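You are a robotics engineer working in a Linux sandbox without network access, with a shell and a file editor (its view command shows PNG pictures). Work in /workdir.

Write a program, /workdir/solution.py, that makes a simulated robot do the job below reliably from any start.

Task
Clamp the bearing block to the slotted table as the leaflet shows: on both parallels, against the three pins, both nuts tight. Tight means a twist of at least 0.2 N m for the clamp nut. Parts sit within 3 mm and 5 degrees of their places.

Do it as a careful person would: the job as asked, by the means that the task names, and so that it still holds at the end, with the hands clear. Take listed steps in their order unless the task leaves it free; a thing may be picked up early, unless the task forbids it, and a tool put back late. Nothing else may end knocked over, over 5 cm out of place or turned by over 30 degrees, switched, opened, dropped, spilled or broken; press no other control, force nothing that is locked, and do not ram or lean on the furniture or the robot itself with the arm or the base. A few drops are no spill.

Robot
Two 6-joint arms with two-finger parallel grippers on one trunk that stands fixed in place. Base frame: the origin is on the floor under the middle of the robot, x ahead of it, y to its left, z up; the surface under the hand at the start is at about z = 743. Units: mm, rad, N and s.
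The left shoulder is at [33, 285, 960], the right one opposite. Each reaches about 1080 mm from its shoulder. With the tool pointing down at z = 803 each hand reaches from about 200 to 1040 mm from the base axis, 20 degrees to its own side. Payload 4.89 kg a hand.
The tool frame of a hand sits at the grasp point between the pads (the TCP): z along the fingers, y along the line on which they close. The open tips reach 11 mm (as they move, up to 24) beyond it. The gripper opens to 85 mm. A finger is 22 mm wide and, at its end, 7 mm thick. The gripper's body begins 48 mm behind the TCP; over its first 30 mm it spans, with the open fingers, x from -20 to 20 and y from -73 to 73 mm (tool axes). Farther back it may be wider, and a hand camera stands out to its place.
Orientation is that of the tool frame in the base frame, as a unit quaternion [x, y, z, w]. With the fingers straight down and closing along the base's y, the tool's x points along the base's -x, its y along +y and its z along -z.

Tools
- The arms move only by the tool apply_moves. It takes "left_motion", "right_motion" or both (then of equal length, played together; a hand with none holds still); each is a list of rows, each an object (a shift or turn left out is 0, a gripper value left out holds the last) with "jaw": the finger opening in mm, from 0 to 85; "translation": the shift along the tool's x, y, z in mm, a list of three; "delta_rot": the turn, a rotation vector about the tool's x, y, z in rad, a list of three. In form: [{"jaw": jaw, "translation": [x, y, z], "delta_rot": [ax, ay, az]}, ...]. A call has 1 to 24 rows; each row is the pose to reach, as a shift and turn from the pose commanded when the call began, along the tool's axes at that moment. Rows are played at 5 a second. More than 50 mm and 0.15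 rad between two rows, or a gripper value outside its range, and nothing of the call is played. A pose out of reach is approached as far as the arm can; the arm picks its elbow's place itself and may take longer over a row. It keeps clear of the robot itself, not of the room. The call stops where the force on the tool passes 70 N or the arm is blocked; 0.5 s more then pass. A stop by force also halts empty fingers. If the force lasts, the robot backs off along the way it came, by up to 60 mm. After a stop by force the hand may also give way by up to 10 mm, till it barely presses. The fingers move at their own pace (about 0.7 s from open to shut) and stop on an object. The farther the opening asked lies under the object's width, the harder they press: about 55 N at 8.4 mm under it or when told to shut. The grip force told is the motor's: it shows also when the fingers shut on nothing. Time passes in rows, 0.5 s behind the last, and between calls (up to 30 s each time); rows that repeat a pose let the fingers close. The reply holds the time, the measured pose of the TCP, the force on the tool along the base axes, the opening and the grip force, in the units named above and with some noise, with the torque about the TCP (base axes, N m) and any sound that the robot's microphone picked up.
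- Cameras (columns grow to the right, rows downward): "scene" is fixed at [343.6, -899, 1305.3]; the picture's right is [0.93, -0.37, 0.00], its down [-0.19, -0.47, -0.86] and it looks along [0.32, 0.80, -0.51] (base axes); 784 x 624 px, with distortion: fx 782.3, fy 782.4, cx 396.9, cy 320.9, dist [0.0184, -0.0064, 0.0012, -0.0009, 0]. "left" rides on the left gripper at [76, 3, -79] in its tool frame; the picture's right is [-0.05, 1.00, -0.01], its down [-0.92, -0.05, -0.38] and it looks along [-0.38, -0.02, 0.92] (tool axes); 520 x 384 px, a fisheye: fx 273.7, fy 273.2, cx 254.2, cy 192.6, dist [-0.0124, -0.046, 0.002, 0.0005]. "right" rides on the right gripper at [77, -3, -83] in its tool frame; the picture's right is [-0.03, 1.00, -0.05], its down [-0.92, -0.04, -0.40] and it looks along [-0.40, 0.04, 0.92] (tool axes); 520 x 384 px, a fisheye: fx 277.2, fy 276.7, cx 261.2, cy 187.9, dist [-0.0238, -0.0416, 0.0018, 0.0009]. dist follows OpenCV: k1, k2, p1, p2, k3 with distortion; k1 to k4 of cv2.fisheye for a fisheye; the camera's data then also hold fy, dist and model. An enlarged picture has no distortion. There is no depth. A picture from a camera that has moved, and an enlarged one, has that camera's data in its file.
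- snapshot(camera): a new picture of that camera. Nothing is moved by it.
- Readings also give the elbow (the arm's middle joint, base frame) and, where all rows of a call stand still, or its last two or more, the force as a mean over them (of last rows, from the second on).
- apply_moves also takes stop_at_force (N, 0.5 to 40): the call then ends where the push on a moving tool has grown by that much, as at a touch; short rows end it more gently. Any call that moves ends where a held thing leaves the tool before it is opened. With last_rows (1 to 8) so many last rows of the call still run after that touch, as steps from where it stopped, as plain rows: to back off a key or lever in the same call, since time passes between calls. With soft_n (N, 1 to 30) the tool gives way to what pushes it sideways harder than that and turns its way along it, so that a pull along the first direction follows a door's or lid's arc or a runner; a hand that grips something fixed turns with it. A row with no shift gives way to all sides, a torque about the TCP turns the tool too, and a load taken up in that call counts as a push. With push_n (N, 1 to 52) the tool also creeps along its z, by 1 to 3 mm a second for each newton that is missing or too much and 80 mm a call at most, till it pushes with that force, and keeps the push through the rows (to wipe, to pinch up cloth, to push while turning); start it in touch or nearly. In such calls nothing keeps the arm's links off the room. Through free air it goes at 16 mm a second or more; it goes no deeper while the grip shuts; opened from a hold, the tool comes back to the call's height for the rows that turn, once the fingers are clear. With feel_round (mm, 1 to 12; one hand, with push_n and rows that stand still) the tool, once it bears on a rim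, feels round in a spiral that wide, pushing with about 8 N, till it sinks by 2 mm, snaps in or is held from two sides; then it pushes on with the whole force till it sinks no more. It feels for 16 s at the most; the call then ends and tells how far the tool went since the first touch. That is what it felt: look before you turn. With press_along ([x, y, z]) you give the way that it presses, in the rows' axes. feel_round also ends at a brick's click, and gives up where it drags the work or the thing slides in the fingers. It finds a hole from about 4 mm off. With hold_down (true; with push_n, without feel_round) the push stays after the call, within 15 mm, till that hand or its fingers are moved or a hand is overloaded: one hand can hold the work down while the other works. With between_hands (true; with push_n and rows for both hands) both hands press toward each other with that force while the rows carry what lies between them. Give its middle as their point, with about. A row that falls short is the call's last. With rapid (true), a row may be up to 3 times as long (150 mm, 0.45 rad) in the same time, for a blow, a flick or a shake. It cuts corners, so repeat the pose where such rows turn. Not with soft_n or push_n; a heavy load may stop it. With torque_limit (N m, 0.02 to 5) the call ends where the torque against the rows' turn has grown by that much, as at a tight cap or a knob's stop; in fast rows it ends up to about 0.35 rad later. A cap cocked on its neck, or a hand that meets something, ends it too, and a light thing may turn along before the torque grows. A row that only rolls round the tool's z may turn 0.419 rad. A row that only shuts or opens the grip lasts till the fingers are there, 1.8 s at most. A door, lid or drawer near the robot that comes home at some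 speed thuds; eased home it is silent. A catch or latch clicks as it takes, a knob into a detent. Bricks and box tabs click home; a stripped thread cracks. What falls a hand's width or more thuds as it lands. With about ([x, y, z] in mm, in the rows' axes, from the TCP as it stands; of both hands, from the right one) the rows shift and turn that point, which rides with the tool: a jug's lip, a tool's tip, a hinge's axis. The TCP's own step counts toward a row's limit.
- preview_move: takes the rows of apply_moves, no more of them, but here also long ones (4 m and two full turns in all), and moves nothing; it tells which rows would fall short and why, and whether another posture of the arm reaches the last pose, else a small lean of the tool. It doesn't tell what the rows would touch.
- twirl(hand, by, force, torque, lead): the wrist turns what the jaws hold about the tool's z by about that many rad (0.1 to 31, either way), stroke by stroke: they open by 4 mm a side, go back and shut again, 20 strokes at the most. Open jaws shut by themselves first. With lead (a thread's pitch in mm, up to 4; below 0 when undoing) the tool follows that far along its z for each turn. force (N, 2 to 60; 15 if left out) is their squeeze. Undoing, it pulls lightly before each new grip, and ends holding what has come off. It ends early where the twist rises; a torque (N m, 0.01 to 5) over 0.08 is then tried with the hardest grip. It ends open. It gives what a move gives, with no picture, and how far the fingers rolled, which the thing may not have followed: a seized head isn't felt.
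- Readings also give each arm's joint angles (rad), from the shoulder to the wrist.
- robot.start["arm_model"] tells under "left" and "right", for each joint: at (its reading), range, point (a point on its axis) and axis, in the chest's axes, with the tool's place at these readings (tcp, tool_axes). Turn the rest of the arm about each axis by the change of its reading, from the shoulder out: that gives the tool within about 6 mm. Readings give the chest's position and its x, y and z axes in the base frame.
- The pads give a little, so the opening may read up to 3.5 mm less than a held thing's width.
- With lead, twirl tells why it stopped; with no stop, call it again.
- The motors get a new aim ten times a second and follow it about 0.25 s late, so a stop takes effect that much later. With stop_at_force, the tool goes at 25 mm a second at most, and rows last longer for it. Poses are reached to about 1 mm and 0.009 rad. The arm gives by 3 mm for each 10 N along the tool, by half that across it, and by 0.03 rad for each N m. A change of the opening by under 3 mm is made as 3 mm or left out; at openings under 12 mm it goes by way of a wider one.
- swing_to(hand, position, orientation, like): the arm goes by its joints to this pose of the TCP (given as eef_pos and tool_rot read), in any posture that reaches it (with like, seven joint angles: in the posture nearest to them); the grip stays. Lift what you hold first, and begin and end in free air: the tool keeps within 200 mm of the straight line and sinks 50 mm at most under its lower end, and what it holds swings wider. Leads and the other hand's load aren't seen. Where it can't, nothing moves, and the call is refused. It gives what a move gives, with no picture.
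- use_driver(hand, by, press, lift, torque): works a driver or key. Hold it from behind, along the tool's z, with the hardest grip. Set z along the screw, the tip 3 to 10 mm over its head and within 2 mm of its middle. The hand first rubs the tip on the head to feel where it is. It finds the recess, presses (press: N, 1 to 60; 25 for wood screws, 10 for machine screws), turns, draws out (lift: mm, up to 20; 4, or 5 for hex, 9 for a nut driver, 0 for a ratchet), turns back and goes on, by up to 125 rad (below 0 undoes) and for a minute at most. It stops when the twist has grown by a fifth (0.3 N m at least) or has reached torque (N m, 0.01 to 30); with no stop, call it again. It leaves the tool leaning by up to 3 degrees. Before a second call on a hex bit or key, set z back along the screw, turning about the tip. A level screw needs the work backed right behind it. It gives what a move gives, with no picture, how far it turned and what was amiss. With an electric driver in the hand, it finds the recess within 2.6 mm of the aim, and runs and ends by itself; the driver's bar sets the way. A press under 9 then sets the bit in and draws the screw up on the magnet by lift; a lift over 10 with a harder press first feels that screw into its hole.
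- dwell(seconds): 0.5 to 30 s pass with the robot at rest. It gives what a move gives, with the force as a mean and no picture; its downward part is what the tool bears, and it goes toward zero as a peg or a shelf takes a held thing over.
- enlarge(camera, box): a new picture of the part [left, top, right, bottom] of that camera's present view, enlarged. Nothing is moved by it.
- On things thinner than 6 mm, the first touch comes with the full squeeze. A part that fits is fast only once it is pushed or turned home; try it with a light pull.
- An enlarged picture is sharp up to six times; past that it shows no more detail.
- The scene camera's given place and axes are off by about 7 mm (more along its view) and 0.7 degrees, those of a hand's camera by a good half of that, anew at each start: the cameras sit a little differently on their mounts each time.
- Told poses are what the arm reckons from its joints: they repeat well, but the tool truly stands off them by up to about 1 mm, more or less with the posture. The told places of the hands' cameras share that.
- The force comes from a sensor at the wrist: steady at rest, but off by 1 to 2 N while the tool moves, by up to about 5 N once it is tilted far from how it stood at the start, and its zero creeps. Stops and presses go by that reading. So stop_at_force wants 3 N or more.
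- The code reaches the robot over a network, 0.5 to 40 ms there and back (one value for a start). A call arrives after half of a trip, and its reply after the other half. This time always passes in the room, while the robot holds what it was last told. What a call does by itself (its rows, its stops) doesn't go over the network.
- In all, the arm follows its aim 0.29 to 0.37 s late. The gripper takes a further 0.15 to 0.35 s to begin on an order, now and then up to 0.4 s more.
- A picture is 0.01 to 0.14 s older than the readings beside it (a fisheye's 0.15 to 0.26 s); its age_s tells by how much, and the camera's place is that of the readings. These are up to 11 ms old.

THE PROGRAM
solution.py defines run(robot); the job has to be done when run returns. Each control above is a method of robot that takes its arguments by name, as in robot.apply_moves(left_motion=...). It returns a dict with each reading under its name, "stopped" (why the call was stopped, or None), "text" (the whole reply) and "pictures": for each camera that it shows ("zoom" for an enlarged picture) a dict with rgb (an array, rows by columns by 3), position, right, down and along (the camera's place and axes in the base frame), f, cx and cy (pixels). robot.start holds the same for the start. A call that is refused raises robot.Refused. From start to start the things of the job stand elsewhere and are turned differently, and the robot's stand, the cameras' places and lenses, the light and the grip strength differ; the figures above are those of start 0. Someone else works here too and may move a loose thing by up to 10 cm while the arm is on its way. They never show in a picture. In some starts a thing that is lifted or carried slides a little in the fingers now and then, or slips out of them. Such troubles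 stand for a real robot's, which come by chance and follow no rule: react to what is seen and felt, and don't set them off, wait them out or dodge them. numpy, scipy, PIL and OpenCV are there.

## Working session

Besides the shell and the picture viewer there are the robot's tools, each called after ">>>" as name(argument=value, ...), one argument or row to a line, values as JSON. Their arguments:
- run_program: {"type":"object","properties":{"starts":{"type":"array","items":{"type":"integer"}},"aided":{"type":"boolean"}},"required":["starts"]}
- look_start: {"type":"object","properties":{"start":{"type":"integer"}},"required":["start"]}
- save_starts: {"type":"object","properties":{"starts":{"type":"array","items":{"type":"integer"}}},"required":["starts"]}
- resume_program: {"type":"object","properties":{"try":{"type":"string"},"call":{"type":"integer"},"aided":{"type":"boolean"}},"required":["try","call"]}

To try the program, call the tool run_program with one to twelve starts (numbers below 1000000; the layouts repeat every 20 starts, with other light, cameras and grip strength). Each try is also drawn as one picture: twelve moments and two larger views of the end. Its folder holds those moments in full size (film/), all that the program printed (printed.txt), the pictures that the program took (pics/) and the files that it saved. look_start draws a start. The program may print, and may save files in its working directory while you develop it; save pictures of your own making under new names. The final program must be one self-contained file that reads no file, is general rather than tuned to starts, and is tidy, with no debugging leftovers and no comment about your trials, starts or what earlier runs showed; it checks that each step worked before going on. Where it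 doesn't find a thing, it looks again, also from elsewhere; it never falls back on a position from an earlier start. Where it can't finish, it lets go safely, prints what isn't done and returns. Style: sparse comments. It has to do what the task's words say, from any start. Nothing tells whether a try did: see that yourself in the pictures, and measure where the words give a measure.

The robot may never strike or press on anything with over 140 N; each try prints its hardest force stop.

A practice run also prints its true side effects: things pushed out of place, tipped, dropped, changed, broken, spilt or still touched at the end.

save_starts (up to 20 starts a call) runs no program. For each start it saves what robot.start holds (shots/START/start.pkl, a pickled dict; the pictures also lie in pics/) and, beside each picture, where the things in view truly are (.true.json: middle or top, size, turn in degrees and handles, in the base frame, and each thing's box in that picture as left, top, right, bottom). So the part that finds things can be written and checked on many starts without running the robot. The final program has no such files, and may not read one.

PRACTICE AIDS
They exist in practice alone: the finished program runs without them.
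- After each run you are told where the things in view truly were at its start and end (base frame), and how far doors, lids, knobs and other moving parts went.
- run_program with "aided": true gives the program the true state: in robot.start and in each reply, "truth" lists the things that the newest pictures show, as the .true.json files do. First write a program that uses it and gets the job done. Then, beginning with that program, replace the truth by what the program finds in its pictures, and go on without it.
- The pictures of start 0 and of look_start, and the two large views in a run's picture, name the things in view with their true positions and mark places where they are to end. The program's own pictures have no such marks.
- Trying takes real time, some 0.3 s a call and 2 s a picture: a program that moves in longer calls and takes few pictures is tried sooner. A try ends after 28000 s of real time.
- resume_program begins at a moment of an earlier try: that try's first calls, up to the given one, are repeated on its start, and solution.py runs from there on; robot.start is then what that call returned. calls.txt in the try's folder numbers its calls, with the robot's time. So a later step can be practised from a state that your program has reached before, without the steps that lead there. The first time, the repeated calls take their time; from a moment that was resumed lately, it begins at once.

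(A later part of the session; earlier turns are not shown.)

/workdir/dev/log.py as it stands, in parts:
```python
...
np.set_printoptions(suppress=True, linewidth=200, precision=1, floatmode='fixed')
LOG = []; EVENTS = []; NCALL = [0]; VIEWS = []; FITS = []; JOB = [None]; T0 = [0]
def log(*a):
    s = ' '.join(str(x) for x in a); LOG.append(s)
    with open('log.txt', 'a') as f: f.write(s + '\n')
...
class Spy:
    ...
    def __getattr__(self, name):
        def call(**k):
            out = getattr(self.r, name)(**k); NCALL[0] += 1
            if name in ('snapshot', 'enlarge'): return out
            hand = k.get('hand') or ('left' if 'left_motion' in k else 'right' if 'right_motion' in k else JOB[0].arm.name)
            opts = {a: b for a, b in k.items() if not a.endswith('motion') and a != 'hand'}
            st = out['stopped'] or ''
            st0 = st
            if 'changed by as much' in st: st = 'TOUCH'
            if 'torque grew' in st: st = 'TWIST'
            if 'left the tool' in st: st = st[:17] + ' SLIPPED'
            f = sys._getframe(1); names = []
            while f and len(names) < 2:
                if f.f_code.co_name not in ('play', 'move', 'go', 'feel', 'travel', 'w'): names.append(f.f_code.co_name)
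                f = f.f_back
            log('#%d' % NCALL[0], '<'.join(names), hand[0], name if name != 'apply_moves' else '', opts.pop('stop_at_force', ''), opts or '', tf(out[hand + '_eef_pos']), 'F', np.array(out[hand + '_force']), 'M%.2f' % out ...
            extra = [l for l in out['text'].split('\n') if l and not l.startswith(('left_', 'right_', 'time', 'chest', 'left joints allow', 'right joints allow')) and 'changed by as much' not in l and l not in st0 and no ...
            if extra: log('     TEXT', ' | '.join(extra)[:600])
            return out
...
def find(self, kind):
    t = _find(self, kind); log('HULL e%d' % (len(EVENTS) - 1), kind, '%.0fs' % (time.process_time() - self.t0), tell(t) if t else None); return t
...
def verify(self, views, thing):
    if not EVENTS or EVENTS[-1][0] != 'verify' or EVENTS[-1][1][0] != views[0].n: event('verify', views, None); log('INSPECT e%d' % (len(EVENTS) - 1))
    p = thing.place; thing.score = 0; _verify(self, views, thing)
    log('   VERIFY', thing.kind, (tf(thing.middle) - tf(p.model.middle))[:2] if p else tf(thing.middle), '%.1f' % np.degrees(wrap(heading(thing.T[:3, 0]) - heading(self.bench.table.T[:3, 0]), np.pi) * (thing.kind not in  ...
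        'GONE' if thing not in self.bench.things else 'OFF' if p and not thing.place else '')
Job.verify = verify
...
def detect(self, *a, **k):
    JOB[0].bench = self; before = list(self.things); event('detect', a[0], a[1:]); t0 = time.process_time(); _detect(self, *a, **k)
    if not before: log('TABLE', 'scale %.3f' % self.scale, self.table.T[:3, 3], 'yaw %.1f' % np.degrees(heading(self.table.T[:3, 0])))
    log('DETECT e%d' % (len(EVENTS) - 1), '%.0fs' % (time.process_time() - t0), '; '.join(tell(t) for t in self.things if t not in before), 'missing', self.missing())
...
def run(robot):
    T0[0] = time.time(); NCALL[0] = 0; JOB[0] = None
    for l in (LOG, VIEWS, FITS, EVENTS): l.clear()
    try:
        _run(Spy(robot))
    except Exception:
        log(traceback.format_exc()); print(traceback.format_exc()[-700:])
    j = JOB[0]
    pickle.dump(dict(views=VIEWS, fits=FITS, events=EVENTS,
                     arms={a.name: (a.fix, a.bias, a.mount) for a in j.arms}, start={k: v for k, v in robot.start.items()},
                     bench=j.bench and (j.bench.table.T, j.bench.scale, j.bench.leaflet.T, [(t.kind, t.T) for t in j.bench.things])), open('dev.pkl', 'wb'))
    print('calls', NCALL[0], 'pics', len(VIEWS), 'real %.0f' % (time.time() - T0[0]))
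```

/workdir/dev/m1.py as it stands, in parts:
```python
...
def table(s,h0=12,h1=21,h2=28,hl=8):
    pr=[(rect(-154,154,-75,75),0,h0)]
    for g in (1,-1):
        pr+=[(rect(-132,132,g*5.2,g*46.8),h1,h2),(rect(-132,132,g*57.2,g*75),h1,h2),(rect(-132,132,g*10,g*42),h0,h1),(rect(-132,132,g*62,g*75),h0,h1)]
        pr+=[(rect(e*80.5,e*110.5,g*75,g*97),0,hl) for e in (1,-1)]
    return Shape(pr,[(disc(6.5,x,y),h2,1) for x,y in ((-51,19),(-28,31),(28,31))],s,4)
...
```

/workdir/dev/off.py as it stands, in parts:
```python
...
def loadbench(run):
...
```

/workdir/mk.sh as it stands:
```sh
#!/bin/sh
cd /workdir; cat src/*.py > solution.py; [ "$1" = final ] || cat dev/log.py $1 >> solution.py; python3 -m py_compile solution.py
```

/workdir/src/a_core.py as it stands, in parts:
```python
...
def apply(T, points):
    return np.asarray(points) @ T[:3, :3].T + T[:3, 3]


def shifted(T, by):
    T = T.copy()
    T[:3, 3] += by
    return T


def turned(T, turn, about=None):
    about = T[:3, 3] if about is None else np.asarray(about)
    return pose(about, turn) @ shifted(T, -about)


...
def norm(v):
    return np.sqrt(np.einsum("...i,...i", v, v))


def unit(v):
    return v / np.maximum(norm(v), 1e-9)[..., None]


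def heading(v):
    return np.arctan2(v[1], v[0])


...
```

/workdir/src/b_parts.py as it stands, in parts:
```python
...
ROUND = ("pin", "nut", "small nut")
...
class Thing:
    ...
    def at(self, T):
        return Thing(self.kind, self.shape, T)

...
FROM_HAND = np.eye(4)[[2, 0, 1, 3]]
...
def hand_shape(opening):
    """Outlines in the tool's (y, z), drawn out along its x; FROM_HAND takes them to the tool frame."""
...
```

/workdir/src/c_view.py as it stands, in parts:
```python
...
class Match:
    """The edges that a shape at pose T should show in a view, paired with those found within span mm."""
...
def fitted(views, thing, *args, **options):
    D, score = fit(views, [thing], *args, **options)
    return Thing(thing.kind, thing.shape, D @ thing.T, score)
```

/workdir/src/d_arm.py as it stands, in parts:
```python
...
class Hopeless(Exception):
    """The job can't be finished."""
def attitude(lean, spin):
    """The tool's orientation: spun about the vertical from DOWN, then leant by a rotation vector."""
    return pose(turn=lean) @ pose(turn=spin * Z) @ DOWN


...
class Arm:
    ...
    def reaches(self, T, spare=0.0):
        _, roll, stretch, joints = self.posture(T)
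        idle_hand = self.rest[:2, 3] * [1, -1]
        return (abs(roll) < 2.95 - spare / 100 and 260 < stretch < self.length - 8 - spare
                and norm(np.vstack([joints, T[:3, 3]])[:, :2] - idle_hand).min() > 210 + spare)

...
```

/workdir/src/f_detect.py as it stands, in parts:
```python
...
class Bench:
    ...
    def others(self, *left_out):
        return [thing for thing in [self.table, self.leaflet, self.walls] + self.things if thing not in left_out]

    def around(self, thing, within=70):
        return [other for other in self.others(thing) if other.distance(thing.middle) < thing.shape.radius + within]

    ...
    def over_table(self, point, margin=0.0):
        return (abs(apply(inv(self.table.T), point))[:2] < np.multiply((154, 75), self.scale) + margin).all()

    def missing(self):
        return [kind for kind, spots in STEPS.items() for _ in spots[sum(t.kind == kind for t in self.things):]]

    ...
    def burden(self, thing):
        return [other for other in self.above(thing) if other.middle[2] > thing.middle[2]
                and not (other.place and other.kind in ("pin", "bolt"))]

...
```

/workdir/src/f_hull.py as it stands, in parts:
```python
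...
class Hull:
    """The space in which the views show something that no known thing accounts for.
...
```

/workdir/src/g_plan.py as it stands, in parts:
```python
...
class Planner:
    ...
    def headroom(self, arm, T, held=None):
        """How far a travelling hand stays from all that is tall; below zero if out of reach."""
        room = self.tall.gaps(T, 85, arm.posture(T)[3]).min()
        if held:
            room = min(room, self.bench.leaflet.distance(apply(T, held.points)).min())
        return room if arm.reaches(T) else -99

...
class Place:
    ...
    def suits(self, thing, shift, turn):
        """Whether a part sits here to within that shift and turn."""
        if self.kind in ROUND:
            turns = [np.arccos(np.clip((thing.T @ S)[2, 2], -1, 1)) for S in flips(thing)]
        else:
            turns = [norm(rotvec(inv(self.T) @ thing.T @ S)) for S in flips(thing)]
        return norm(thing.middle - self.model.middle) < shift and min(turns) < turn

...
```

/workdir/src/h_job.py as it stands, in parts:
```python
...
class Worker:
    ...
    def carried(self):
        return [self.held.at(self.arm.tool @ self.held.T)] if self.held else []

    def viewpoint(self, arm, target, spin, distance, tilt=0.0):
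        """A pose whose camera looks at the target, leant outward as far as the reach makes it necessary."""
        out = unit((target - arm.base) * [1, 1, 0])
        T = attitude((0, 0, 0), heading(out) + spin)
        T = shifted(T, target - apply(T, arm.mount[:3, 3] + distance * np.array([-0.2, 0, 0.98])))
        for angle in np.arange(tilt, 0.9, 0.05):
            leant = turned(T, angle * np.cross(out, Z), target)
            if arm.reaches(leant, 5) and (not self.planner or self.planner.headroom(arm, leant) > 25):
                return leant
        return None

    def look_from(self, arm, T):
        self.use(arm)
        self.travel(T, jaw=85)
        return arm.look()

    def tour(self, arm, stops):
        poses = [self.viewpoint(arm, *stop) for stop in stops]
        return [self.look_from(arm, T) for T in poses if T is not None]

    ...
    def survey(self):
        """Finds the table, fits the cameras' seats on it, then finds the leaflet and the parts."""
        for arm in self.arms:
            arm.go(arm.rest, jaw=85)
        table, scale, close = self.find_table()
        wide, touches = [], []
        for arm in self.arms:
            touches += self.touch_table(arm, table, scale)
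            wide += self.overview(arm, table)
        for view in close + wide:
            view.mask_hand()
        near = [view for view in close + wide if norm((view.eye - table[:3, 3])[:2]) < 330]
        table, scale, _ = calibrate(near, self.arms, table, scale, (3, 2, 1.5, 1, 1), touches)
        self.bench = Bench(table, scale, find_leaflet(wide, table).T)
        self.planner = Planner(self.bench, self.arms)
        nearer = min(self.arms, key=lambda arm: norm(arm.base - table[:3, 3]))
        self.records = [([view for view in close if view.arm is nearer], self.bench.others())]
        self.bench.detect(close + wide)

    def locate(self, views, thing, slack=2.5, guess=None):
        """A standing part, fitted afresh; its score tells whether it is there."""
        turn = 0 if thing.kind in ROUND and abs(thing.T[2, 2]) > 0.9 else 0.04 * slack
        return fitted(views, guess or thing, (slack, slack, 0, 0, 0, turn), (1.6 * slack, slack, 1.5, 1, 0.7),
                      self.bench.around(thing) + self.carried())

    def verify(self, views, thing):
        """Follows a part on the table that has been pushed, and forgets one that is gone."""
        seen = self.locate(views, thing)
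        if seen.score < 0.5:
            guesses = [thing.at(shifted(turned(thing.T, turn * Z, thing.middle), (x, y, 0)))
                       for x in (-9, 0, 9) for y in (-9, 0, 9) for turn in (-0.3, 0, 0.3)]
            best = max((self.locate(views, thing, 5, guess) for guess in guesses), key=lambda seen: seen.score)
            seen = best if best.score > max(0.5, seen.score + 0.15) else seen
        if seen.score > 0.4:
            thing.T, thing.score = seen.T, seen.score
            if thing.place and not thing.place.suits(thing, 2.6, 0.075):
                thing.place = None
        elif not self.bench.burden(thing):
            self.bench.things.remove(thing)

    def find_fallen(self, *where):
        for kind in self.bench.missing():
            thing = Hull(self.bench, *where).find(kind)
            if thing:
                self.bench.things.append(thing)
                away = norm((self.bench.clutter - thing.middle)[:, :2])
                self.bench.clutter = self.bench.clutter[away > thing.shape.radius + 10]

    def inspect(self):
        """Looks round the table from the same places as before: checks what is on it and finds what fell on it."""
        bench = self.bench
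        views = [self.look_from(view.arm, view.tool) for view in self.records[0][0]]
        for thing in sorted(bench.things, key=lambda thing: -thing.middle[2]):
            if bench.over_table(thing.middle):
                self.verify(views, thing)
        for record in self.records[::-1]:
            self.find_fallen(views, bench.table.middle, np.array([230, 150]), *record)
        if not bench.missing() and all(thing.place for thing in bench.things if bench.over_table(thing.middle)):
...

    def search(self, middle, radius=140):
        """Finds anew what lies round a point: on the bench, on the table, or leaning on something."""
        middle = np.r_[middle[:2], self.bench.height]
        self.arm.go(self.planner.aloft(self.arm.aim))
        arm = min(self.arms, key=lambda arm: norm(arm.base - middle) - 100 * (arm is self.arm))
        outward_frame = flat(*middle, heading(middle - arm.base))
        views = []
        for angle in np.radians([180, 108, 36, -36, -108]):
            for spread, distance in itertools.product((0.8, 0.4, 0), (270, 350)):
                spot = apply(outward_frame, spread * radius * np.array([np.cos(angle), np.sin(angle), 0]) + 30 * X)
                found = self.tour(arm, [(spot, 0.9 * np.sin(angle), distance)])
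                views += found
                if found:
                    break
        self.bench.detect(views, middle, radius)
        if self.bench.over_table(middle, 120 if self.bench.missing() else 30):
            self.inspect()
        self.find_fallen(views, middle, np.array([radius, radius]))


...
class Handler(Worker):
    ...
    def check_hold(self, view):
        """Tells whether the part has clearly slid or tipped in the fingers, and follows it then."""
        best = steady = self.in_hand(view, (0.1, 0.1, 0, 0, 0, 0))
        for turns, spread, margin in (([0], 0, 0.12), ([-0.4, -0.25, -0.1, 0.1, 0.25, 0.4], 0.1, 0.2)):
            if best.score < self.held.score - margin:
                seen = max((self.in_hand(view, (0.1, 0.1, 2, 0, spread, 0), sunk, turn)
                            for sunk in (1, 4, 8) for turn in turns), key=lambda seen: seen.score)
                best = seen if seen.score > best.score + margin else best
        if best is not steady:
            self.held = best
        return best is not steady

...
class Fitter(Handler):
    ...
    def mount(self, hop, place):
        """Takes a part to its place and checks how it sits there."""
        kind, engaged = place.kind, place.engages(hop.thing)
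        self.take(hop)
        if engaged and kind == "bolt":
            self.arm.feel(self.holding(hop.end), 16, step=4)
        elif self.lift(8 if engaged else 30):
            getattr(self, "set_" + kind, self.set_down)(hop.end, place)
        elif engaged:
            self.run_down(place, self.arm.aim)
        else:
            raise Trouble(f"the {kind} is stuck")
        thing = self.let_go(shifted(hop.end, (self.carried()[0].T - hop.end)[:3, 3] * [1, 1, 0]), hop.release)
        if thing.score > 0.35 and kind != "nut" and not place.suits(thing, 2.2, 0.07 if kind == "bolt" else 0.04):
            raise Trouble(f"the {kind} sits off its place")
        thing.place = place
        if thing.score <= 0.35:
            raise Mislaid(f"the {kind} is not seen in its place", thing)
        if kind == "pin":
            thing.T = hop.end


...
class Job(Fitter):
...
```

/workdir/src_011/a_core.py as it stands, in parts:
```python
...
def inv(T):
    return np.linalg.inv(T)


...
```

```bash
cd /workdir && python3 - <<'EOF'
from dev.ed import *
cut('h_job.py','    def viewpoint(','    def look_from(','''    def viewpoint(self, arm, target, spin, distance, slant=0.0):
        """A pose whose camera looks at the target; it slants less, and leans outward, where the reach demands it."""
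        out = unit((target - arm.base) * [1, 1, 0])
        T = attitude((0, 0, 0), heading(out) + spin)
        T = shifted(T, target - apply(T, arm.mount[:3, 3] + distance * np.array([-0.2, 0, 0.98])))
        for angle in np.arange(0, 0.9, 0.05):
            leant = turned(turned(T, -slant * T[:3, 1], target), angle * np.cross(out, Z), target)
            if arm.reaches(leant, 5) and (not self.planner or self.planner.headroom(arm, leant) > 25):
                return leant
        return None

''')
cut('h_job.py','        nearer = min(self.arms','    def search(','''        self.bench.detect(close + wide)
        self.records = [(self.round_table(), self.bench.others())]

    def round_table(self):
        middle = apply(self.bench.table.T, 35 * Z)
        arm = min(self.arms, key=lambda arm: norm(arm.base - middle))
        return self.tour(arm, [(middle, spin, 235, 0.5) for spin in (-2.4, -1.45, -0.5, 0.5, 1.45, 2.4)])

    def locate(self, views, thing, slack=2.5, guess=None):
        """A standing part, fitted afresh; its score tells whether it is there."""
        # Of a bolt in the slot only the shank shows, and that faintly.
        shank = thing.kind == "bolt" and thing.T[2, 2] > 0.9 and self.bench.over_table(thing.middle, -22)
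        turn = 0 if shank or thing.kind in ROUND and abs(thing.T[2, 2]) > 0.9 else 0.04 * slack
        seen = fitted(views, guess or thing, (slack, slack, 0, 0, 0, turn), (1.6 * slack, slack, 1.5, 1, 0.7),
                      self.bench.around(thing) + self.carried())
        seen.score *= 1.35 if shank else 1
        return seen

    def verify(self, views, thing):
        """Follows a part on the table that has been pushed, and forgets one that is gone."""
        if np.mean([Match(view, thing.shape, thing.T, 1, self.bench.around(thing)).share for view in views]) < 0.33:
            return
        seen = self.locate(views, thing)
        if seen.score < 0.55:
            guesses = [thing.at(shifted(turned(thing.T, turn * Z, thing.middle), (x, y, 0)))
                       for x in (-9, 0, 9) for y in (-9, 0, 9) for turn in (-0.3, 0, 0.3)]
            best = max((self.locate(views, thing, 5, guess) for guess in guesses), key=lambda seen: seen.score)
            seen = best if best.score > max(0.5, seen.score + 0.15) else seen
        if seen.score > 0.4:
            thing.T, thing.score = seen.T, seen.score
            if thing.place and not thing.place.suits(thing, 2.6, 0.075):
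                thing.place = None
        elif not self.bench.burden(thing):
            self.bench.things.remove(thing)

    def find_fallen(self, *where):
        for kind in self.bench.missing():
            thing = Hull(self.bench, *where).find(kind)
            if thing:
                self.bench.things.append(thing)
                away = norm((self.bench.clutter - thing.middle)[:, :2])
                self.bench.clutter = self.bench.clutter[away > thing.shape.radius + 10]

    def inspect(self):
        """Looks round the table from the same places as before: checks what is on it and finds what fell on it."""
        bench, views = self.bench, self.round_table()
        for thing in sorted(bench.things, key=lambda thing: -thing.middle[2]):
            if bench.over_table(thing.middle):
                self.verify(views, thing)
        for record in self.records[::-1]:
            self.find_fallen(views, bench.table.middle, np.array([230, 150]), *record)
        if not bench.missing() and all(thing.place for thing in bench.things if bench.over_table(thing.middle)):
            self.records[1:] = [(views, bench.others())]

''')
sub('h_job.py','''2.2, 0.07 if kind == "bolt" else 0.04)''','2.2, 0.04)','for sunk in (1, 4, 8) for turn','for sunk in (1, 4, 8, 12, 16) for turn')
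sub('dev/log.py',"'s%.2f' % thing.score,\n        'GONE'","'v%d%%' % (100 * np.mean([Match(view, thing.shape, thing.T, 1, self.bench.around(thing)).share for view in views])), 's%.2f' % thing.score,\n        'GONE'",
"""    except Exception:
        log(traceback""","""    except BaseException:
        log(traceback""",
"""            if name in ('snapshot', 'enlarge'): return out
""","""            if time.time() - T0[0] > LIMIT and not LATE: LATE.append(1); raise Hopeless('practice time is up')
            if name in ('snapshot', 'enlarge'): return out
""","LOG = [];","LIMIT = 2400; LATE = []; LOG = [];","for l in (LOG,","for l in (LATE, LOG,")
EOF
sh mk.sh; cat > dev/t10.py <<'EOF'
from dev.off import *
for r in RUNS:
    arms,B=loadbench(r)
    j=Job.__new__(Job); j.arms=arms; j.bench=B; j.planner=Planner(B,arms); j.look_from=lambda a,T:(a,T)
    out=[]
    for a,T in j.round_table():
        e=apply(inv(B.table.T)@T,a.mount[:3,3])-35*Z; low=apply(T@FROM_HAND,hand_shape(85).hull)[:,2].min()-B.height
        out.append('%4d/%2d(%d)'%(np.degrees(heading(e)),np.degrees(np.arccos(unit(e)[2])),low))
    print(r[-7:],a.name[0],*out)
EOF
timeout 300 python3 -m dev.t10
```

```text
_start0 r  163/38(165) -144/40(165)  -90/40(165)  -32/40(165)   21/40(165)   70/36(164)
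_start1 r  162/40(166) -143/40(166)  -88/40(166)  -31/40(166)   23/40(166)   77/40(166)
_start2 l  101/40(165)  156/40(165) -149/40(165)  -92/40(165)  -37/40(165)   16/40(165)
_start3 l   97/40(170)  152/40(170) -153/40(170)  -96/40(170)  -41/40(170)   12/40(170)
_start4 r  166/40(169) -139/40(169)  -84/40(169)  -27/40(169)   26/40(169)   81/40(169)
_start7 l  103/40(169)  157/40(169) -147/40(169)  -90/40(169)  -36/40(169)   18/40(169)
_start8 r  166/34(164) -147/40(165)  -93/40(165)  -35/40(165)   18/40(165)   64/34(164)
start11 l   92/40(164)  147/40(164) -158/40(164) -100/40(164)  -46/40(164)    7/40(164)
start12 r  174/40(171) -131/40(171)  -77/40(171)  -19/40(171)   34/40(171)   89/40(171)
start14 r  175/36(168) -135/40(169)  -80/40(169)  -23/40(169)   30/40(169)   80/36(168)
start17 l  116/32(164)  159/40(167) -145/40(167)  -88/40(167)  -34/40(167)    4/30(165)
start18 r  164/40(166) -141/40(166)  -86/40(166)  -29/40(166)   25/40(166)   79/40(166)
start19 r  170/40(170) -135/40(170)  -80/40(170)  -23/40(170)   30/40(170)   85/40(170)
start29 r  161/40(168) -144/40(168)  -89/40(168)  -32/40(168)   21/40(168)   76/40(168)
```

```bash
cd /workdir && ls && wc -l src/*.py && cat mk.sh && ls runs | tail -20
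```

```text
__pycache__
dev
mk.sh
pics
runs
shots
solution.py
src
src_011
start0
v
  150 src/a_core.py
  160 src/b_parts.py
  201 src/c_view.py
  159 src/d_arm.py
   77 src/e_find.py
  217 src/f_detect.py
   98 src/f_hull.py
  271 src/g_plan.py
  520 src/h_job.py
 1853 total
#!/bin/sh
cd /workdir; cat src/*.py > solution.py; [ "$1" = final ] || cat dev/log.py $1 >> solution.py; python3 -m py_compile solution.py
006_start4
006_start8
007_start12
008_start0
008_start12
008_start19
009_start19
010_start19
011_start1
011_start17
011_start18
011_start2
011_start7
011_start8
012_start25
012_start26
012_start30
012_start33
012_start35
012_start36
```

```bash
cd /workdir && cat src/h_job.py | head -520
```

```text
# ---------------------------------------------------------------- moving about and looking

class Worker:
    def __init__(self, robot):
        self.arms = [Arm(robot, name) for name in ("left", "right")]
        self.arm = self.bench = self.planner = self.held = None
        self.records = []

    def use(self, arm):
        """One arm works at a time; the other waits by the trunk."""
        if self.arm and self.arm is not arm:
            self.travel(self.arm.rest)
        self.arm = arm

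    def travel(self, target, jaw=None):
        route = self.planner.route(self.arm, target, self.held) if self.planner else []
        self.arm.go(*route, target, jaw=jaw, step=30 if self.held else 45)

    def carried(self):
        return [self.held.at(self.arm.tool @ self.held.T)] if self.held else []

    def viewpoint(self, arm, target, spin, distance, slant=0.0):
        """A pose whose camera looks at the target; it slants less, and leans outward, where the reach demands it."""
        out = unit((target - arm.base) * [1, 1, 0])
        T = attitude((0, 0, 0), heading(out) + spin)
        T = shifted(T, target - apply(T, arm.mount[:3, 3] + distance * np.array([-0.2, 0, 0.98])))
        for angle in np.arange(0, 0.9, 0.05):
            leant = turned(turned(T, -slant * T[:3, 1], target), angle * np.cross(out, Z), target)
            if arm.reaches(leant, 5) and (not self.planner or self.planner.headroom(arm, leant) > 25):
                return leant
        return None

    def look_from(self, arm, T):
        self.use(arm)
        self.travel(T, jaw=85)
        return arm.look()

    def tour(self, arm, stops):
        poses = [self.viewpoint(arm, *stop) for stop in stops]
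        return [self.look_from(arm, T) for T in poses if T is not None]

    def overview(self, arm, table, aside=0.0):
        stops = ((110, 240, 1), (380, 240, 0), (250, 150, -1.2), (420, 50, -0.5), (230, 0, 0.3), (380, -140, 0),
                 (110, -150, 0.6))
        return self.tour(arm, [(apply(table, (-(x + 60 * aside) * arm.side, y, 0)), (spin + aside) * arm.side, 340)
                               for x, y, spin in stops])

    def touch_table(self, arm, table, scale):
        """The told height of the shut fingertips on the table's top."""
        spot = apply(table, np.multiply((-95 * arm.side, -26, TOP), scale))
        T = shifted(attitude((0, 0, 0), heading(spot - arm.base)), spot + fingertip(0) * Z)
        if not arm.reaches(shifted(T, 120 * Z), 5):
            return []
        self.use(arm)
        arm.go(shifted(T, 120 * Z), shifted(T, 14 * Z), jaw=0)
        felt = arm.feel(shifted(T, -8 * Z), 4)
        height = arm.tool[2, 3] - arm.bias[2] - fingertip(0)
        arm.go(shifted(T, 120 * Z))
        return [(arm, height)] if felt else []

    def find_table(self):
        """The table's pose and scale, and views from all round it."""
        for x, y, spin in ((660, 130, 0), (600, 40, 0.7), (720, 230, -0.7)):
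            views = [self.look_from(arm, shifted(attitude((0, 0, 0), spin * arm.side), (x, y * arm.side, 1080)))
                     for arm in self.arms]
            _, table, scale = rough_table(views, 740)
            close = []
            for arm in self.arms[::-1]:
                middle = apply(table, (-25 * arm.side, 0, TOP))
                close += self.tour(arm, [(middle, -2.2, 260), (middle, -1.3, 280), (middle, 0, 260, 0.45),
                                         (middle, 0.5 * arm.side, 230), (middle, 1.3, 280), (middle, 2.2, 260)])
            table, scale, score = calibrate(close, self.arms, table, scale, (16, 12, 9, 6, 4, 3, 2, 1.5, 1))
            if score > 0.5:
                return table, scale, close
        raise Trouble("the slotted table was not found")

    def survey(self):
        """Finds the table, fits the cameras' seats on it, then finds the leaflet and the parts."""
        for arm in self.arms:
            arm.go(arm.rest, jaw=85)
        table, scale, close = self.find_table()
        wide, touches = [], []
        for arm in self.arms:
            touches += self.touch_table(arm, table, scale)
            wide += self.overview(arm, table)
        for view in close + wide:
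            view.mask_hand()
        near = [view for view in close + wide if norm((view.eye - table[:3, 3])[:2]) < 330]
        table, scale, _ = calibrate(near, self.arms, table, scale, (3, 2, 1.5, 1, 1), touches)
        self.bench = Bench(table, scale, find_leaflet(wide, table).T)
        self.planner = Planner(self.bench, self.arms)
        self.bench.detect(close + wide)
        self.records = [(self.round_table(), self.bench.others())]

    def round_table(self):
        middle = apply(self.bench.table.T, 35 * Z)
        arm = min(self.arms, key=lambda arm: norm(arm.base - middle))
        return self.tour(arm, [(middle, spin, 235, 0.5) for spin in (-2.4, -1.45, -0.5, 0.5, 1.45, 2.4)])

    def locate(self, views, thing, slack=2.5, guess=None):
        """A standing part, fitted afresh; its score tells whether it is there."""
        # Of a bolt in the slot only the shank shows, and that faintly.
        shank = thing.kind == "bolt" and thing.T[2, 2] > 0.9 and self.bench.over_table(thing.middle, -22)
        turn = 0 if shank or thing.kind in ROUND and abs(thing.T[2, 2]) > 0.9 else 0.04 * slack
        seen = fitted(views, guess or thing, (slack, slack, 0, 0, 0, turn), (1.6 * slack, slack, 1.5, 1, 0.7),
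                      self.bench.around(thing) + self.carried())
        seen.score *= 1.35 if shank else 1
        return seen

    def verify(self, views, thing):
        """Follows a part on the table that has been pushed, and forgets one that is gone."""
        if np.mean([Match(view, thing.shape, thing.T, 1, self.bench.around(thing)).share for view in views]) < 0.33:
            return
        seen = self.locate(views, thing)
        if seen.score < 0.55:
            guesses = [thing.at(shifted(turned(thing.T, turn * Z, thing.middle), (x, y, 0)))
                       for x in (-9, 0, 9) for y in (-9, 0, 9) for turn in (-0.3, 0, 0.3)]
            best = max((self.locate(views, thing, 5, guess) for guess in guesses), key=lambda seen: seen.score)
            seen = best if best.score > max(0.5, seen.score + 0.15) else seen
        if seen.score > 0.4:
            thing.T, thing.score = seen.T, seen.score
            if thing.place and not thing.place.suits(thing, 2.6, 0.075):
                thing.place = None
        elif not self.bench.burden(thing):
            self.bench.things.remove(thing)

    def find_fallen(self, *where):
        for kind in self.bench.missing():
            thing = Hull(self.bench, *where).find(kind)
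            if thing:
                self.bench.things.append(thing)
                away = norm((self.bench.clutter - thing.middle)[:, :2])
                self.bench.clutter = self.bench.clutter[away > thing.shape.radius + 10]

    def inspect(self):
        """Looks round the table from the same places as before: checks what is on it and finds what fell on it."""
        bench, views = self.bench, self.round_table()
        for thing in sorted(bench.things, key=lambda thing: -thing.middle[2]):
            if bench.over_table(thing.middle):
                self.verify(views, thing)
        for record in self.records[::-1]:
            self.find_fallen(views, bench.table.middle, np.array([230, 150]), *record)
        if not bench.missing() and all(thing.place for thing in bench.things if bench.over_table(thing.middle)):
            self.records[1:] = [(views, bench.others())]

    def search(self, middle, radius=140):
        """Finds anew what lies round a point: on the bench, on the table, or leaning on something."""
        middle = np.r_[middle[:2], self.bench.height]
        self.arm.go(self.planner.aloft(self.arm.aim))
        arm = min(self.arms, key=lambda arm: norm(arm.base - middle) - 100 * (arm is self.arm))
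        outward_frame = flat(*middle, heading(middle - arm.base))
        views = []
        for angle in np.radians([180, 108, 36, -36, -108]):
            for spread, distance in itertools.product((0.8, 0.4, 0), (270, 350)):
                spot = apply(outward_frame, spread * radius * np.array([np.cos(angle), np.sin(angle), 0]) + 30 * X)
                found = self.tour(arm, [(spot, 0.9 * np.sin(angle), distance)])
                views += found
                if found:
                    break
        self.bench.detect(views, middle, radius)
        if self.bench.over_table(middle, 120 if self.bench.missing() else 30):
            self.inspect()
        self.find_fallen(views, middle, np.array([radius, radius]))


# ---------------------------------------------------------------- taking parts and setting them down

class Handler(Worker):
    """While a part is held, self.held has its pose in the tool's frame."""

    width = None

    def over(self, thing, T, opening, by):
        """The tool's pose T, drawn up along the pads until the fingertips are that far over the part."""
        way = Z - T[2, 1] * T[:3, 1]
        return shifted(T, (thing.points[:, 2].max() - apply(T, fingertip(opening) * Z)[2] + by) * way / way[2])

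    def take(self, hop):
        """Grips a part, looking twice on the way down whether it is still there."""
        arm, thing = hop.arm, hop.thing
        self.use(arm)
        target = self.over(thing, thing.T @ hop.pick, hop.opening, 14)
        self.travel(self.planner.aloft(target), jaw=hop.opening)
        for _ in range(2):
            if arm.feel(target, 7, step=10):
                raise Mislaid(f"the fingers met something on the way to the {thing.kind}", thing)
            seen = self.locate([arm.look()], thing)
            if seen.score < 0.45:
                raise Mislaid(f"the {thing.kind} is no longer where it was", thing)
            thing.T = seen.T
            target = thing.T @ hop.pick
        arm.set_jaw(0)
        if abs(arm.opening - hop.width) > 4:
            arm.set_jaw(hop.opening)
            raise Mislaid(f"the fingers missed the {thing.kind}", thing)
        tips = fingertip(hop.width) * Z
        off = apply(inv(arm.tool) @ target, tips) - tips
        self.held, self.width = thing.at(pose(off * [1, 0, 1]) @ inv(hop.grip)), hop.width
        self.bench.things.remove(thing)
        self.held = self.in_hand(arm.look(), (1.5, 0.5, 0, 0, 0, 0))

    def lift(self, force=30):
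        """Tells whether the held part came away."""
        start = self.arm.aim
        stuck = self.arm.feel(shifted(start, 24 * Z), force, step=force / 6)
        if stuck:
            self.arm.feel(start, 6)
        return not stuck

    def in_hand(self, view, sigma, sunk=0.0, tipped=0.0):
        """The held part fitted to a view, from a guess that it has sunk or tipped between the pads."""
        up = view.tool[2, :3]
        pads = view.tool @ pose((fingertip(self.width) - 6) * Z, np.arctan2(-up[0], -up[2]) * Y)
        guess = self.held.at(pads @ pose(sunk * Z, tipped * Y) @ inv(pads) @ view.tool @ self.held.T)
        seen = fitted([view], guess, sigma, (3, 2, 1, 0.7), frame=pads)
        seen.T = inv(view.tool) @ seen.T
        return seen

    def check_hold(self, view):
        """Tells whether the part has clearly slid or tipped in the fingers, and follows it then."""
        best = steady = self.in_hand(view, (0.1, 0.1, 0, 0, 0, 0))
        for turns, spread, margin in (([0], 0, 0.12), ([-0.4, -0.25, -0.1, 0.1, 0.25, 0.4], 0.1, 0.2)):
            if best.score < self.held.score - margin:
                seen = max((self.in_hand(view, (0.1, 0.1, 2, 0, spread, 0), sunk, turn)
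                            for sunk in (1, 4, 8, 12, 16) for turn in turns), key=lambda seen: seen.score)
                best = seen if seen.score > best.score + margin else best
        if best is not steady:
            self.held = best
        return best is not steady

    def holding(self, T, rise=0.0):
        """The tool's pose that has the held part at T, or that far over it."""
        return shifted(T, rise * Z) @ inv(self.held.T)

    def hover(self, T, rise, aside=0.0):
        """Brings the held part over T and looks at it there."""
        self.travel(self.holding(T, rise) @ pose(aside * Y))
        view = self.arm.look()
        if self.check_hold(view):
            cost, _ = self.planner.stance(self.arm, self.held, T, inv(self.held.T), self.width, self.planner.obstacles())
            if cost == np.inf:
                raise Trouble(f"the {self.held.kind} has turned in the fingers")
        return view

    def lower(self, T, rise, force=6):
        """Lowers the held part from that far over T until it bears; returns how far over T that is."""
        if not self.arm.feel(self.holding(T, rise), force, step=5):
            self.arm.feel(self.holding(T, -5), force)
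        return (self.arm.tool @ self.held.T - T)[2, 3]

    def let_go(self, T, opening):
        """Leaves the held part standing at about T, and looks how it stands."""
        thing = self.held.at(T)
        self.arm.set_jaw(opening)
        self.held = None
        self.bench.things.append(thing)
        self.arm.go(self.over(thing, self.arm.aim, opening, 25), step=8)
        seen = self.locate([self.arm.look()], thing)
        thing.T, thing.score = seen.T, seen.score
        return thing

    def put_aside(self, T, opening):
        self.hover(T, 25)
        self.lower(T, 6)
        thing = self.let_go(T, opening)
        if thing.score < 0.5:
            raise Mislaid(f"the {thing.kind} did not stay where it was put", thing)
        return thing


# ---------------------------------------------------------------- fitting each kind of part

ROLL = 2.85
TIGHT = 0.42


class Fitter(Handler):
    def sight(self, T, rise, aside=0.0):
        """Looks from over a place on the table: the place as this posture of the arm tells it, and the view."""
        view = self.hover(T, rise, aside)
        marks = [self.bench.table] + [thing for thing in self.bench.things if thing.place and thing.kind == "pin"]
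        D, _ = fit([view], marks, (0.7, 0.7, 0, 0, 0, 0.004), (2, 1.5, 1, 0.7),
                   self.bench.others() + self.carried() + [Beyond(T[:3, 3], 110)], pose(T[:3, 3]))
        return D @ T, view

    def seat(self, T, depth):
        """Lowers the held part into or over its counterpart, feeling round if it lands on the rim."""
        if self.lower(T, depth + 4) > 6:
            self.arm.play([self.arm.aim] * 2, push_n=10, feel_round=4)
            self.arm.aim = self.arm.tool
            if (self.arm.tool @ self.held.T - T)[2, 3] > 6:
                raise Trouble(f"the {self.held.kind} did not go home")

    def set_down(self, T, place):
        T, _ = self.sight(T, 35)
        if abs(self.lower(T, 5) - 1) > 4.5:
            raise Trouble(f"the {place.kind} does not bear on the table")

    def set_pin(self, T, place):
        depth = (TOP - LEDGE) * self.bench.scale
        self.seat(self.sight(T, depth + 30)[0], depth)

    def set_bolt(self, T, place):
        """Stands the bolt on the ledge at the slot's mouth and slides it in."""
        entry, view = self.sight(shifted(T, place.lead_in), 25)
        bolt = self.held.at(view.tool @ self.held.T)
        self.held.T = inv(view.tool) @ fitted([view], bolt, (0.3, 0.3, 0, 0, 0, 0.04), (2, 1, 0.7), frame=bolt.T).T
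        floor = self.lower(entry, 5, 5)
        if abs(floor - 1) > 4.5:
            raise Trouble("the bolt does not stand on the ledge")
        self.arm.feel(self.holding(shifted(entry, -place.lead_in), floor), 16, step=4)

    def set_block(self, T, place):
        """Just over the parallels, pushes the block against the back pins and the side pin; then sets it down."""
        axes = self.bench.table.T[:3, :3]
        T, _ = self.sight(T, 45)
        clear = shifted(T, axes @ (2.5, -2.5, 0))
        if self.arm.feel(self.holding(clear, 25), 6, step=5) or self.lower(clear, 5) > 6:
            raise Trouble("the block met something on its way down")
        self.arm.go(shifted(self.arm.aim, 2.5 * Z))
        for way in (Y, -X):
            if not self.arm.feel(shifted(self.arm.aim, 8 * axes @ way), 5, step=1):
                raise Trouble("the block did not meet the pins")
        if not self.arm.feel(shifted(self.arm.aim, axes @ (1.5, -1.2, -7)), 8):
            raise Trouble("the block does not bear on the parallels")

    def aim_at_bolt(self, T, place):
        """Brings the held part over its bolt: its pose when it is down, and how far the bolt stands over that."""
        bolt = next(t for t in self.bench.things if t.kind == "bolt" and t.place and t.place.side == place.side)
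        above = bolt.points[:, 2].max() - place.T[2, 3]
        told, view = self.sight(T, above + 16, 26)
        expected = bolt.at(told @ inv(T) @ bolt.T)
        seen = self.locate([view], bolt, 1.5, expected)
        off = apply(inv(place.T), (seen if seen.score > 0.5 else expected).T[:3, 3]) * [place.kind == "nut", 1, 0]
        T = shifted(T, place.T[:3, :3] @ off)
        self.arm.go(self.holding(T, above + 16))
        return T, above

    def set_strap(self, T, place):
        self.seat(*self.aim_at_bolt(T, place))

    def set_nut(self, T, place):
        """Starts the nut with one long stroke, tries it with a light pull, and runs it down."""
        arm = self.arm
        T, above = self.aim_at_bolt(turned(T, (arm.posture(self.holding(T))[1] + ROLL - 0.3) * Z), place)
        self.lower(T, above + 3)
        arm.screw(ROLL - arm.roll, PITCH * self.bench.scale, 0.14, self.carried()[0].middle, torque_limit=0.25)
        started = arm.aim
        if not arm.feel(shifted(started, 5 * Z), 4, step=1):
            raise Trouble("the nut did not catch the thread")
        self.run_down(place, started)

    def run_down(self, place, started):
        arm, lead = self.arm, PITCH * self.bench.scale
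        along, across, height = apply(inv(place.T) @ started, self.held.T[:3, 3])
        arm.feel(shifted(started, -along * place.T[:3, 0]), 15)
        for _ in range(14):
            arm.set_jaw(self.width + 8)
            axis = apply(place.T, (0, across, max(height, 0) + 4.5 * self.bench.scale + fingertip(self.width)))
            arm.play(arm.between(arm.aim, shifted(attitude((0, 0, 0), lean_and_spin(arm.aim)[1] + 0.1), axis)))
            arm.screw(-ROLL - arm.roll)
            arm.set_jaw(0)
            if abs(arm.opening - self.width) > 4:
                raise Dropped("the nut came off the bolt")
            roll, idle = arm.roll, arm.twist
            snug = arm.screw(ROLL - roll, lead * (height > 0), 0.4 if height > lead else 0.2, torque_limit=0.25)
            height -= lead * (arm.roll - roll) / (2 * np.pi)
            if snug and height > 2.5:
                arm.screw(roll - arm.roll, lead)
            elif snug and self.tighten(idle):
                return
        raise Trouble("the nut did not get tight")

    def tighten(self, idle):
        """Turns on in small steps until the twist stays well over what is asked."""
        twists = [0.0]
        while self.arm.roll < ROLL and len(twists) < 60:
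            self.arm.screw(0.12 if twists[-1] < TIGHT else 0.04, step=0.04)
            twists.append(self.arm.twist - idle)
            if min(twists[-2:]) > TIGHT:
                return True
        return False

    def mount(self, hop, place):
        """Takes a part to its place and checks how it sits there."""
        kind, engaged = place.kind, place.engages(hop.thing)
        self.take(hop)
        if engaged and kind == "bolt":
            self.arm.feel(self.holding(hop.end), 16, step=4)
        elif self.lift(8 if engaged else 30):
            getattr(self, "set_" + kind, self.set_down)(hop.end, place)
        elif engaged:
            self.run_down(place, self.arm.aim)
        else:
            raise Trouble(f"the {kind} is stuck")
        thing = self.let_go(shifted(hop.end, (self.carried()[0].T - hop.end)[:3, 3] * [1, 1, 0]), hop.release)
        if thing.score > 0.35 and kind != "nut" and not place.suits(thing, 2.2, 0.04):
            raise Trouble(f"the {kind} sits off its place")
        thing.place = place
        if thing.score <= 0.35:
            raise Mislaid(f"the {kind} is not seen in its place", thing)
        if kind == "pin":
            thing.T = hop.end


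# ---------------------------------------------------------------- the job

class Job(Fitter):
    def __init__(self, robot):
        super().__init__(robot)
        self.places, self.shelved = [], []

    def loose(self, kind):
        """The loose parts of a kind; if one is missing, the whole bench is looked over again."""
        bench = self.bench
        for aside in (0.6, -0.6):
            if kind in bench.missing():
                bench.detect([view for arm in self.arms for view in self.overview(arm, bench.table.T, aside)])
                for point in sorted(bench.riddles, key=lambda point: norm(point - bench.table.middle))[:3]:
                    if kind in bench.missing():
                        self.search(point, 100)
            if kind in bench.missing():
                self.inspect()
        found = [thing for thing in bench.things if thing.kind == kind and not thing.place]
        if not found:
            raise Hopeless(f"a {kind} was not found")
        return sorted(found, key=lambda thing: -thing.score)

    def make_way(self, things, places):
        """Puts a part on a free spot: one that can't go straight to its place, or else one that is in the way."""
        fresh = [thing for thing in things if thing not in self.shelved]
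        spots = np.array([thing.middle for thing in fresh] or [place.path[0][:3, 3] for place in places])
        others = [thing for thing in self.bench.others(*things) if thing.kind in STEPS and not thing.place]
        others.sort(key=lambda other: other.distance(spots).min())
        for thing in places[0].blockers() + fresh + others[:2]:
            while self.bench.burden(thing):
                thing = self.bench.burden(thing)[0]
            hop = not any(place.engages(thing) for place in self.places) and self.planner.detour(thing)
            if hop:
                self.take(hop)
                if not self.lift():
                    raise Trouble(f"the {thing.kind} is stuck")
                thing = self.put_aside(hop.end, hop.release)
                self.shelved += [thing] * any((thing.T @ S)[2, 2] > 0.9 for S in flips(thing))
                return
        raise Mislaid(f"no way to grip the {things[0].kind} was found", things[0])

    def fill(self, places):
        """Brings a part to one of the places of a step, and inspects the table when the step is complete."""
        things, options = self.loose(places[0].kind)[:len(places)], []
        for thing in things:
            for place in [place for place in places if place.engages(thing)] or places:
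                if not self.bench.burden(thing) and not set(place.blockers()) - {thing}:
                    far = 0.03 * norm(place.model.middle - thing.middle)
                    limit = min([hop.cost for hop, _ in options] + [190 if thing in self.shelved else 100])
                    hop = self.planner.hop(thing, [(far, place.path)], limit)
                    options += [(hop, place)] * bool(hop)
        if not options:
            return self.make_way(things, places)
        self.mount(*options[-1])
        return self.inspect() if len(places) == 1 else None

    def recover(self, trouble):
        """Gets the hand empty again, and finds what has gone astray."""
        if isinstance(trouble, Dropped):
            self.held = None
            self.arm.set_jaw(self.width + 6)
            self.search(self.arm.tool[:3, 3])
        elif isinstance(trouble, Mislaid):
            self.search(trouble.thing.middle)
        elif self.held:
            shelf = self.lift(12) and self.planner.shelf(self.arm, self.held, self.width)
            if shelf:
                self.put_aside(*shelf)
            else:
                self.arm.feel(shifted(self.arm.aim, -250 * Z), 5, step=5)
                self.let_go(self.carried()[0].T, self.width + 8)
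            self.inspect()

    def open_places(self):
        places = [place for place in self.places if not place.thing]
        return [place for place in places if place.kind == places[0].kind]

    def work(self):
        self.survey()
        self.places = [Place(self.bench, kind, *spot) for kind, spots in STEPS.items() for spot in spots]
        trouble, most, patience = None, 0, 14
        while patience and (trouble or self.open_places()):
            try:
                self.recover(trouble) if trouble else self.fill(self.open_places())
                trouble = None
            except Trouble as new:
                trouble = new
            done = sum(bool(place.thing) for place in self.places)
            most, patience = (done, 14) if done > most else (most, patience - 1)
        if self.open_places():
            raise Hopeless(trouble or "the parts do not stay in their places")

    def withdraw(self):
        """Sets down what is still held and takes the working arm back."""
        with contextlib.suppress(Trouble):
            if self.held:
                self.arm.feel(shifted(self.arm.aim, -250 * Z), 5, step=5)
                self.let_go(self.carried()[0].T, self.width + 8)
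        self.held = None
        with contextlib.suppress(Trouble):
            self.use(None)


def run(robot):
    job = Job(robot)
    try:
        job.work()
    except (Trouble, Hopeless) as reason:
        undone = [place.kind for place in job.places if not place.thing] or list(STEPS)
        print(f"Not finished: {reason}. Not in place: {', '.join(undone)}.")
    finally:
        job.withdraw()
```

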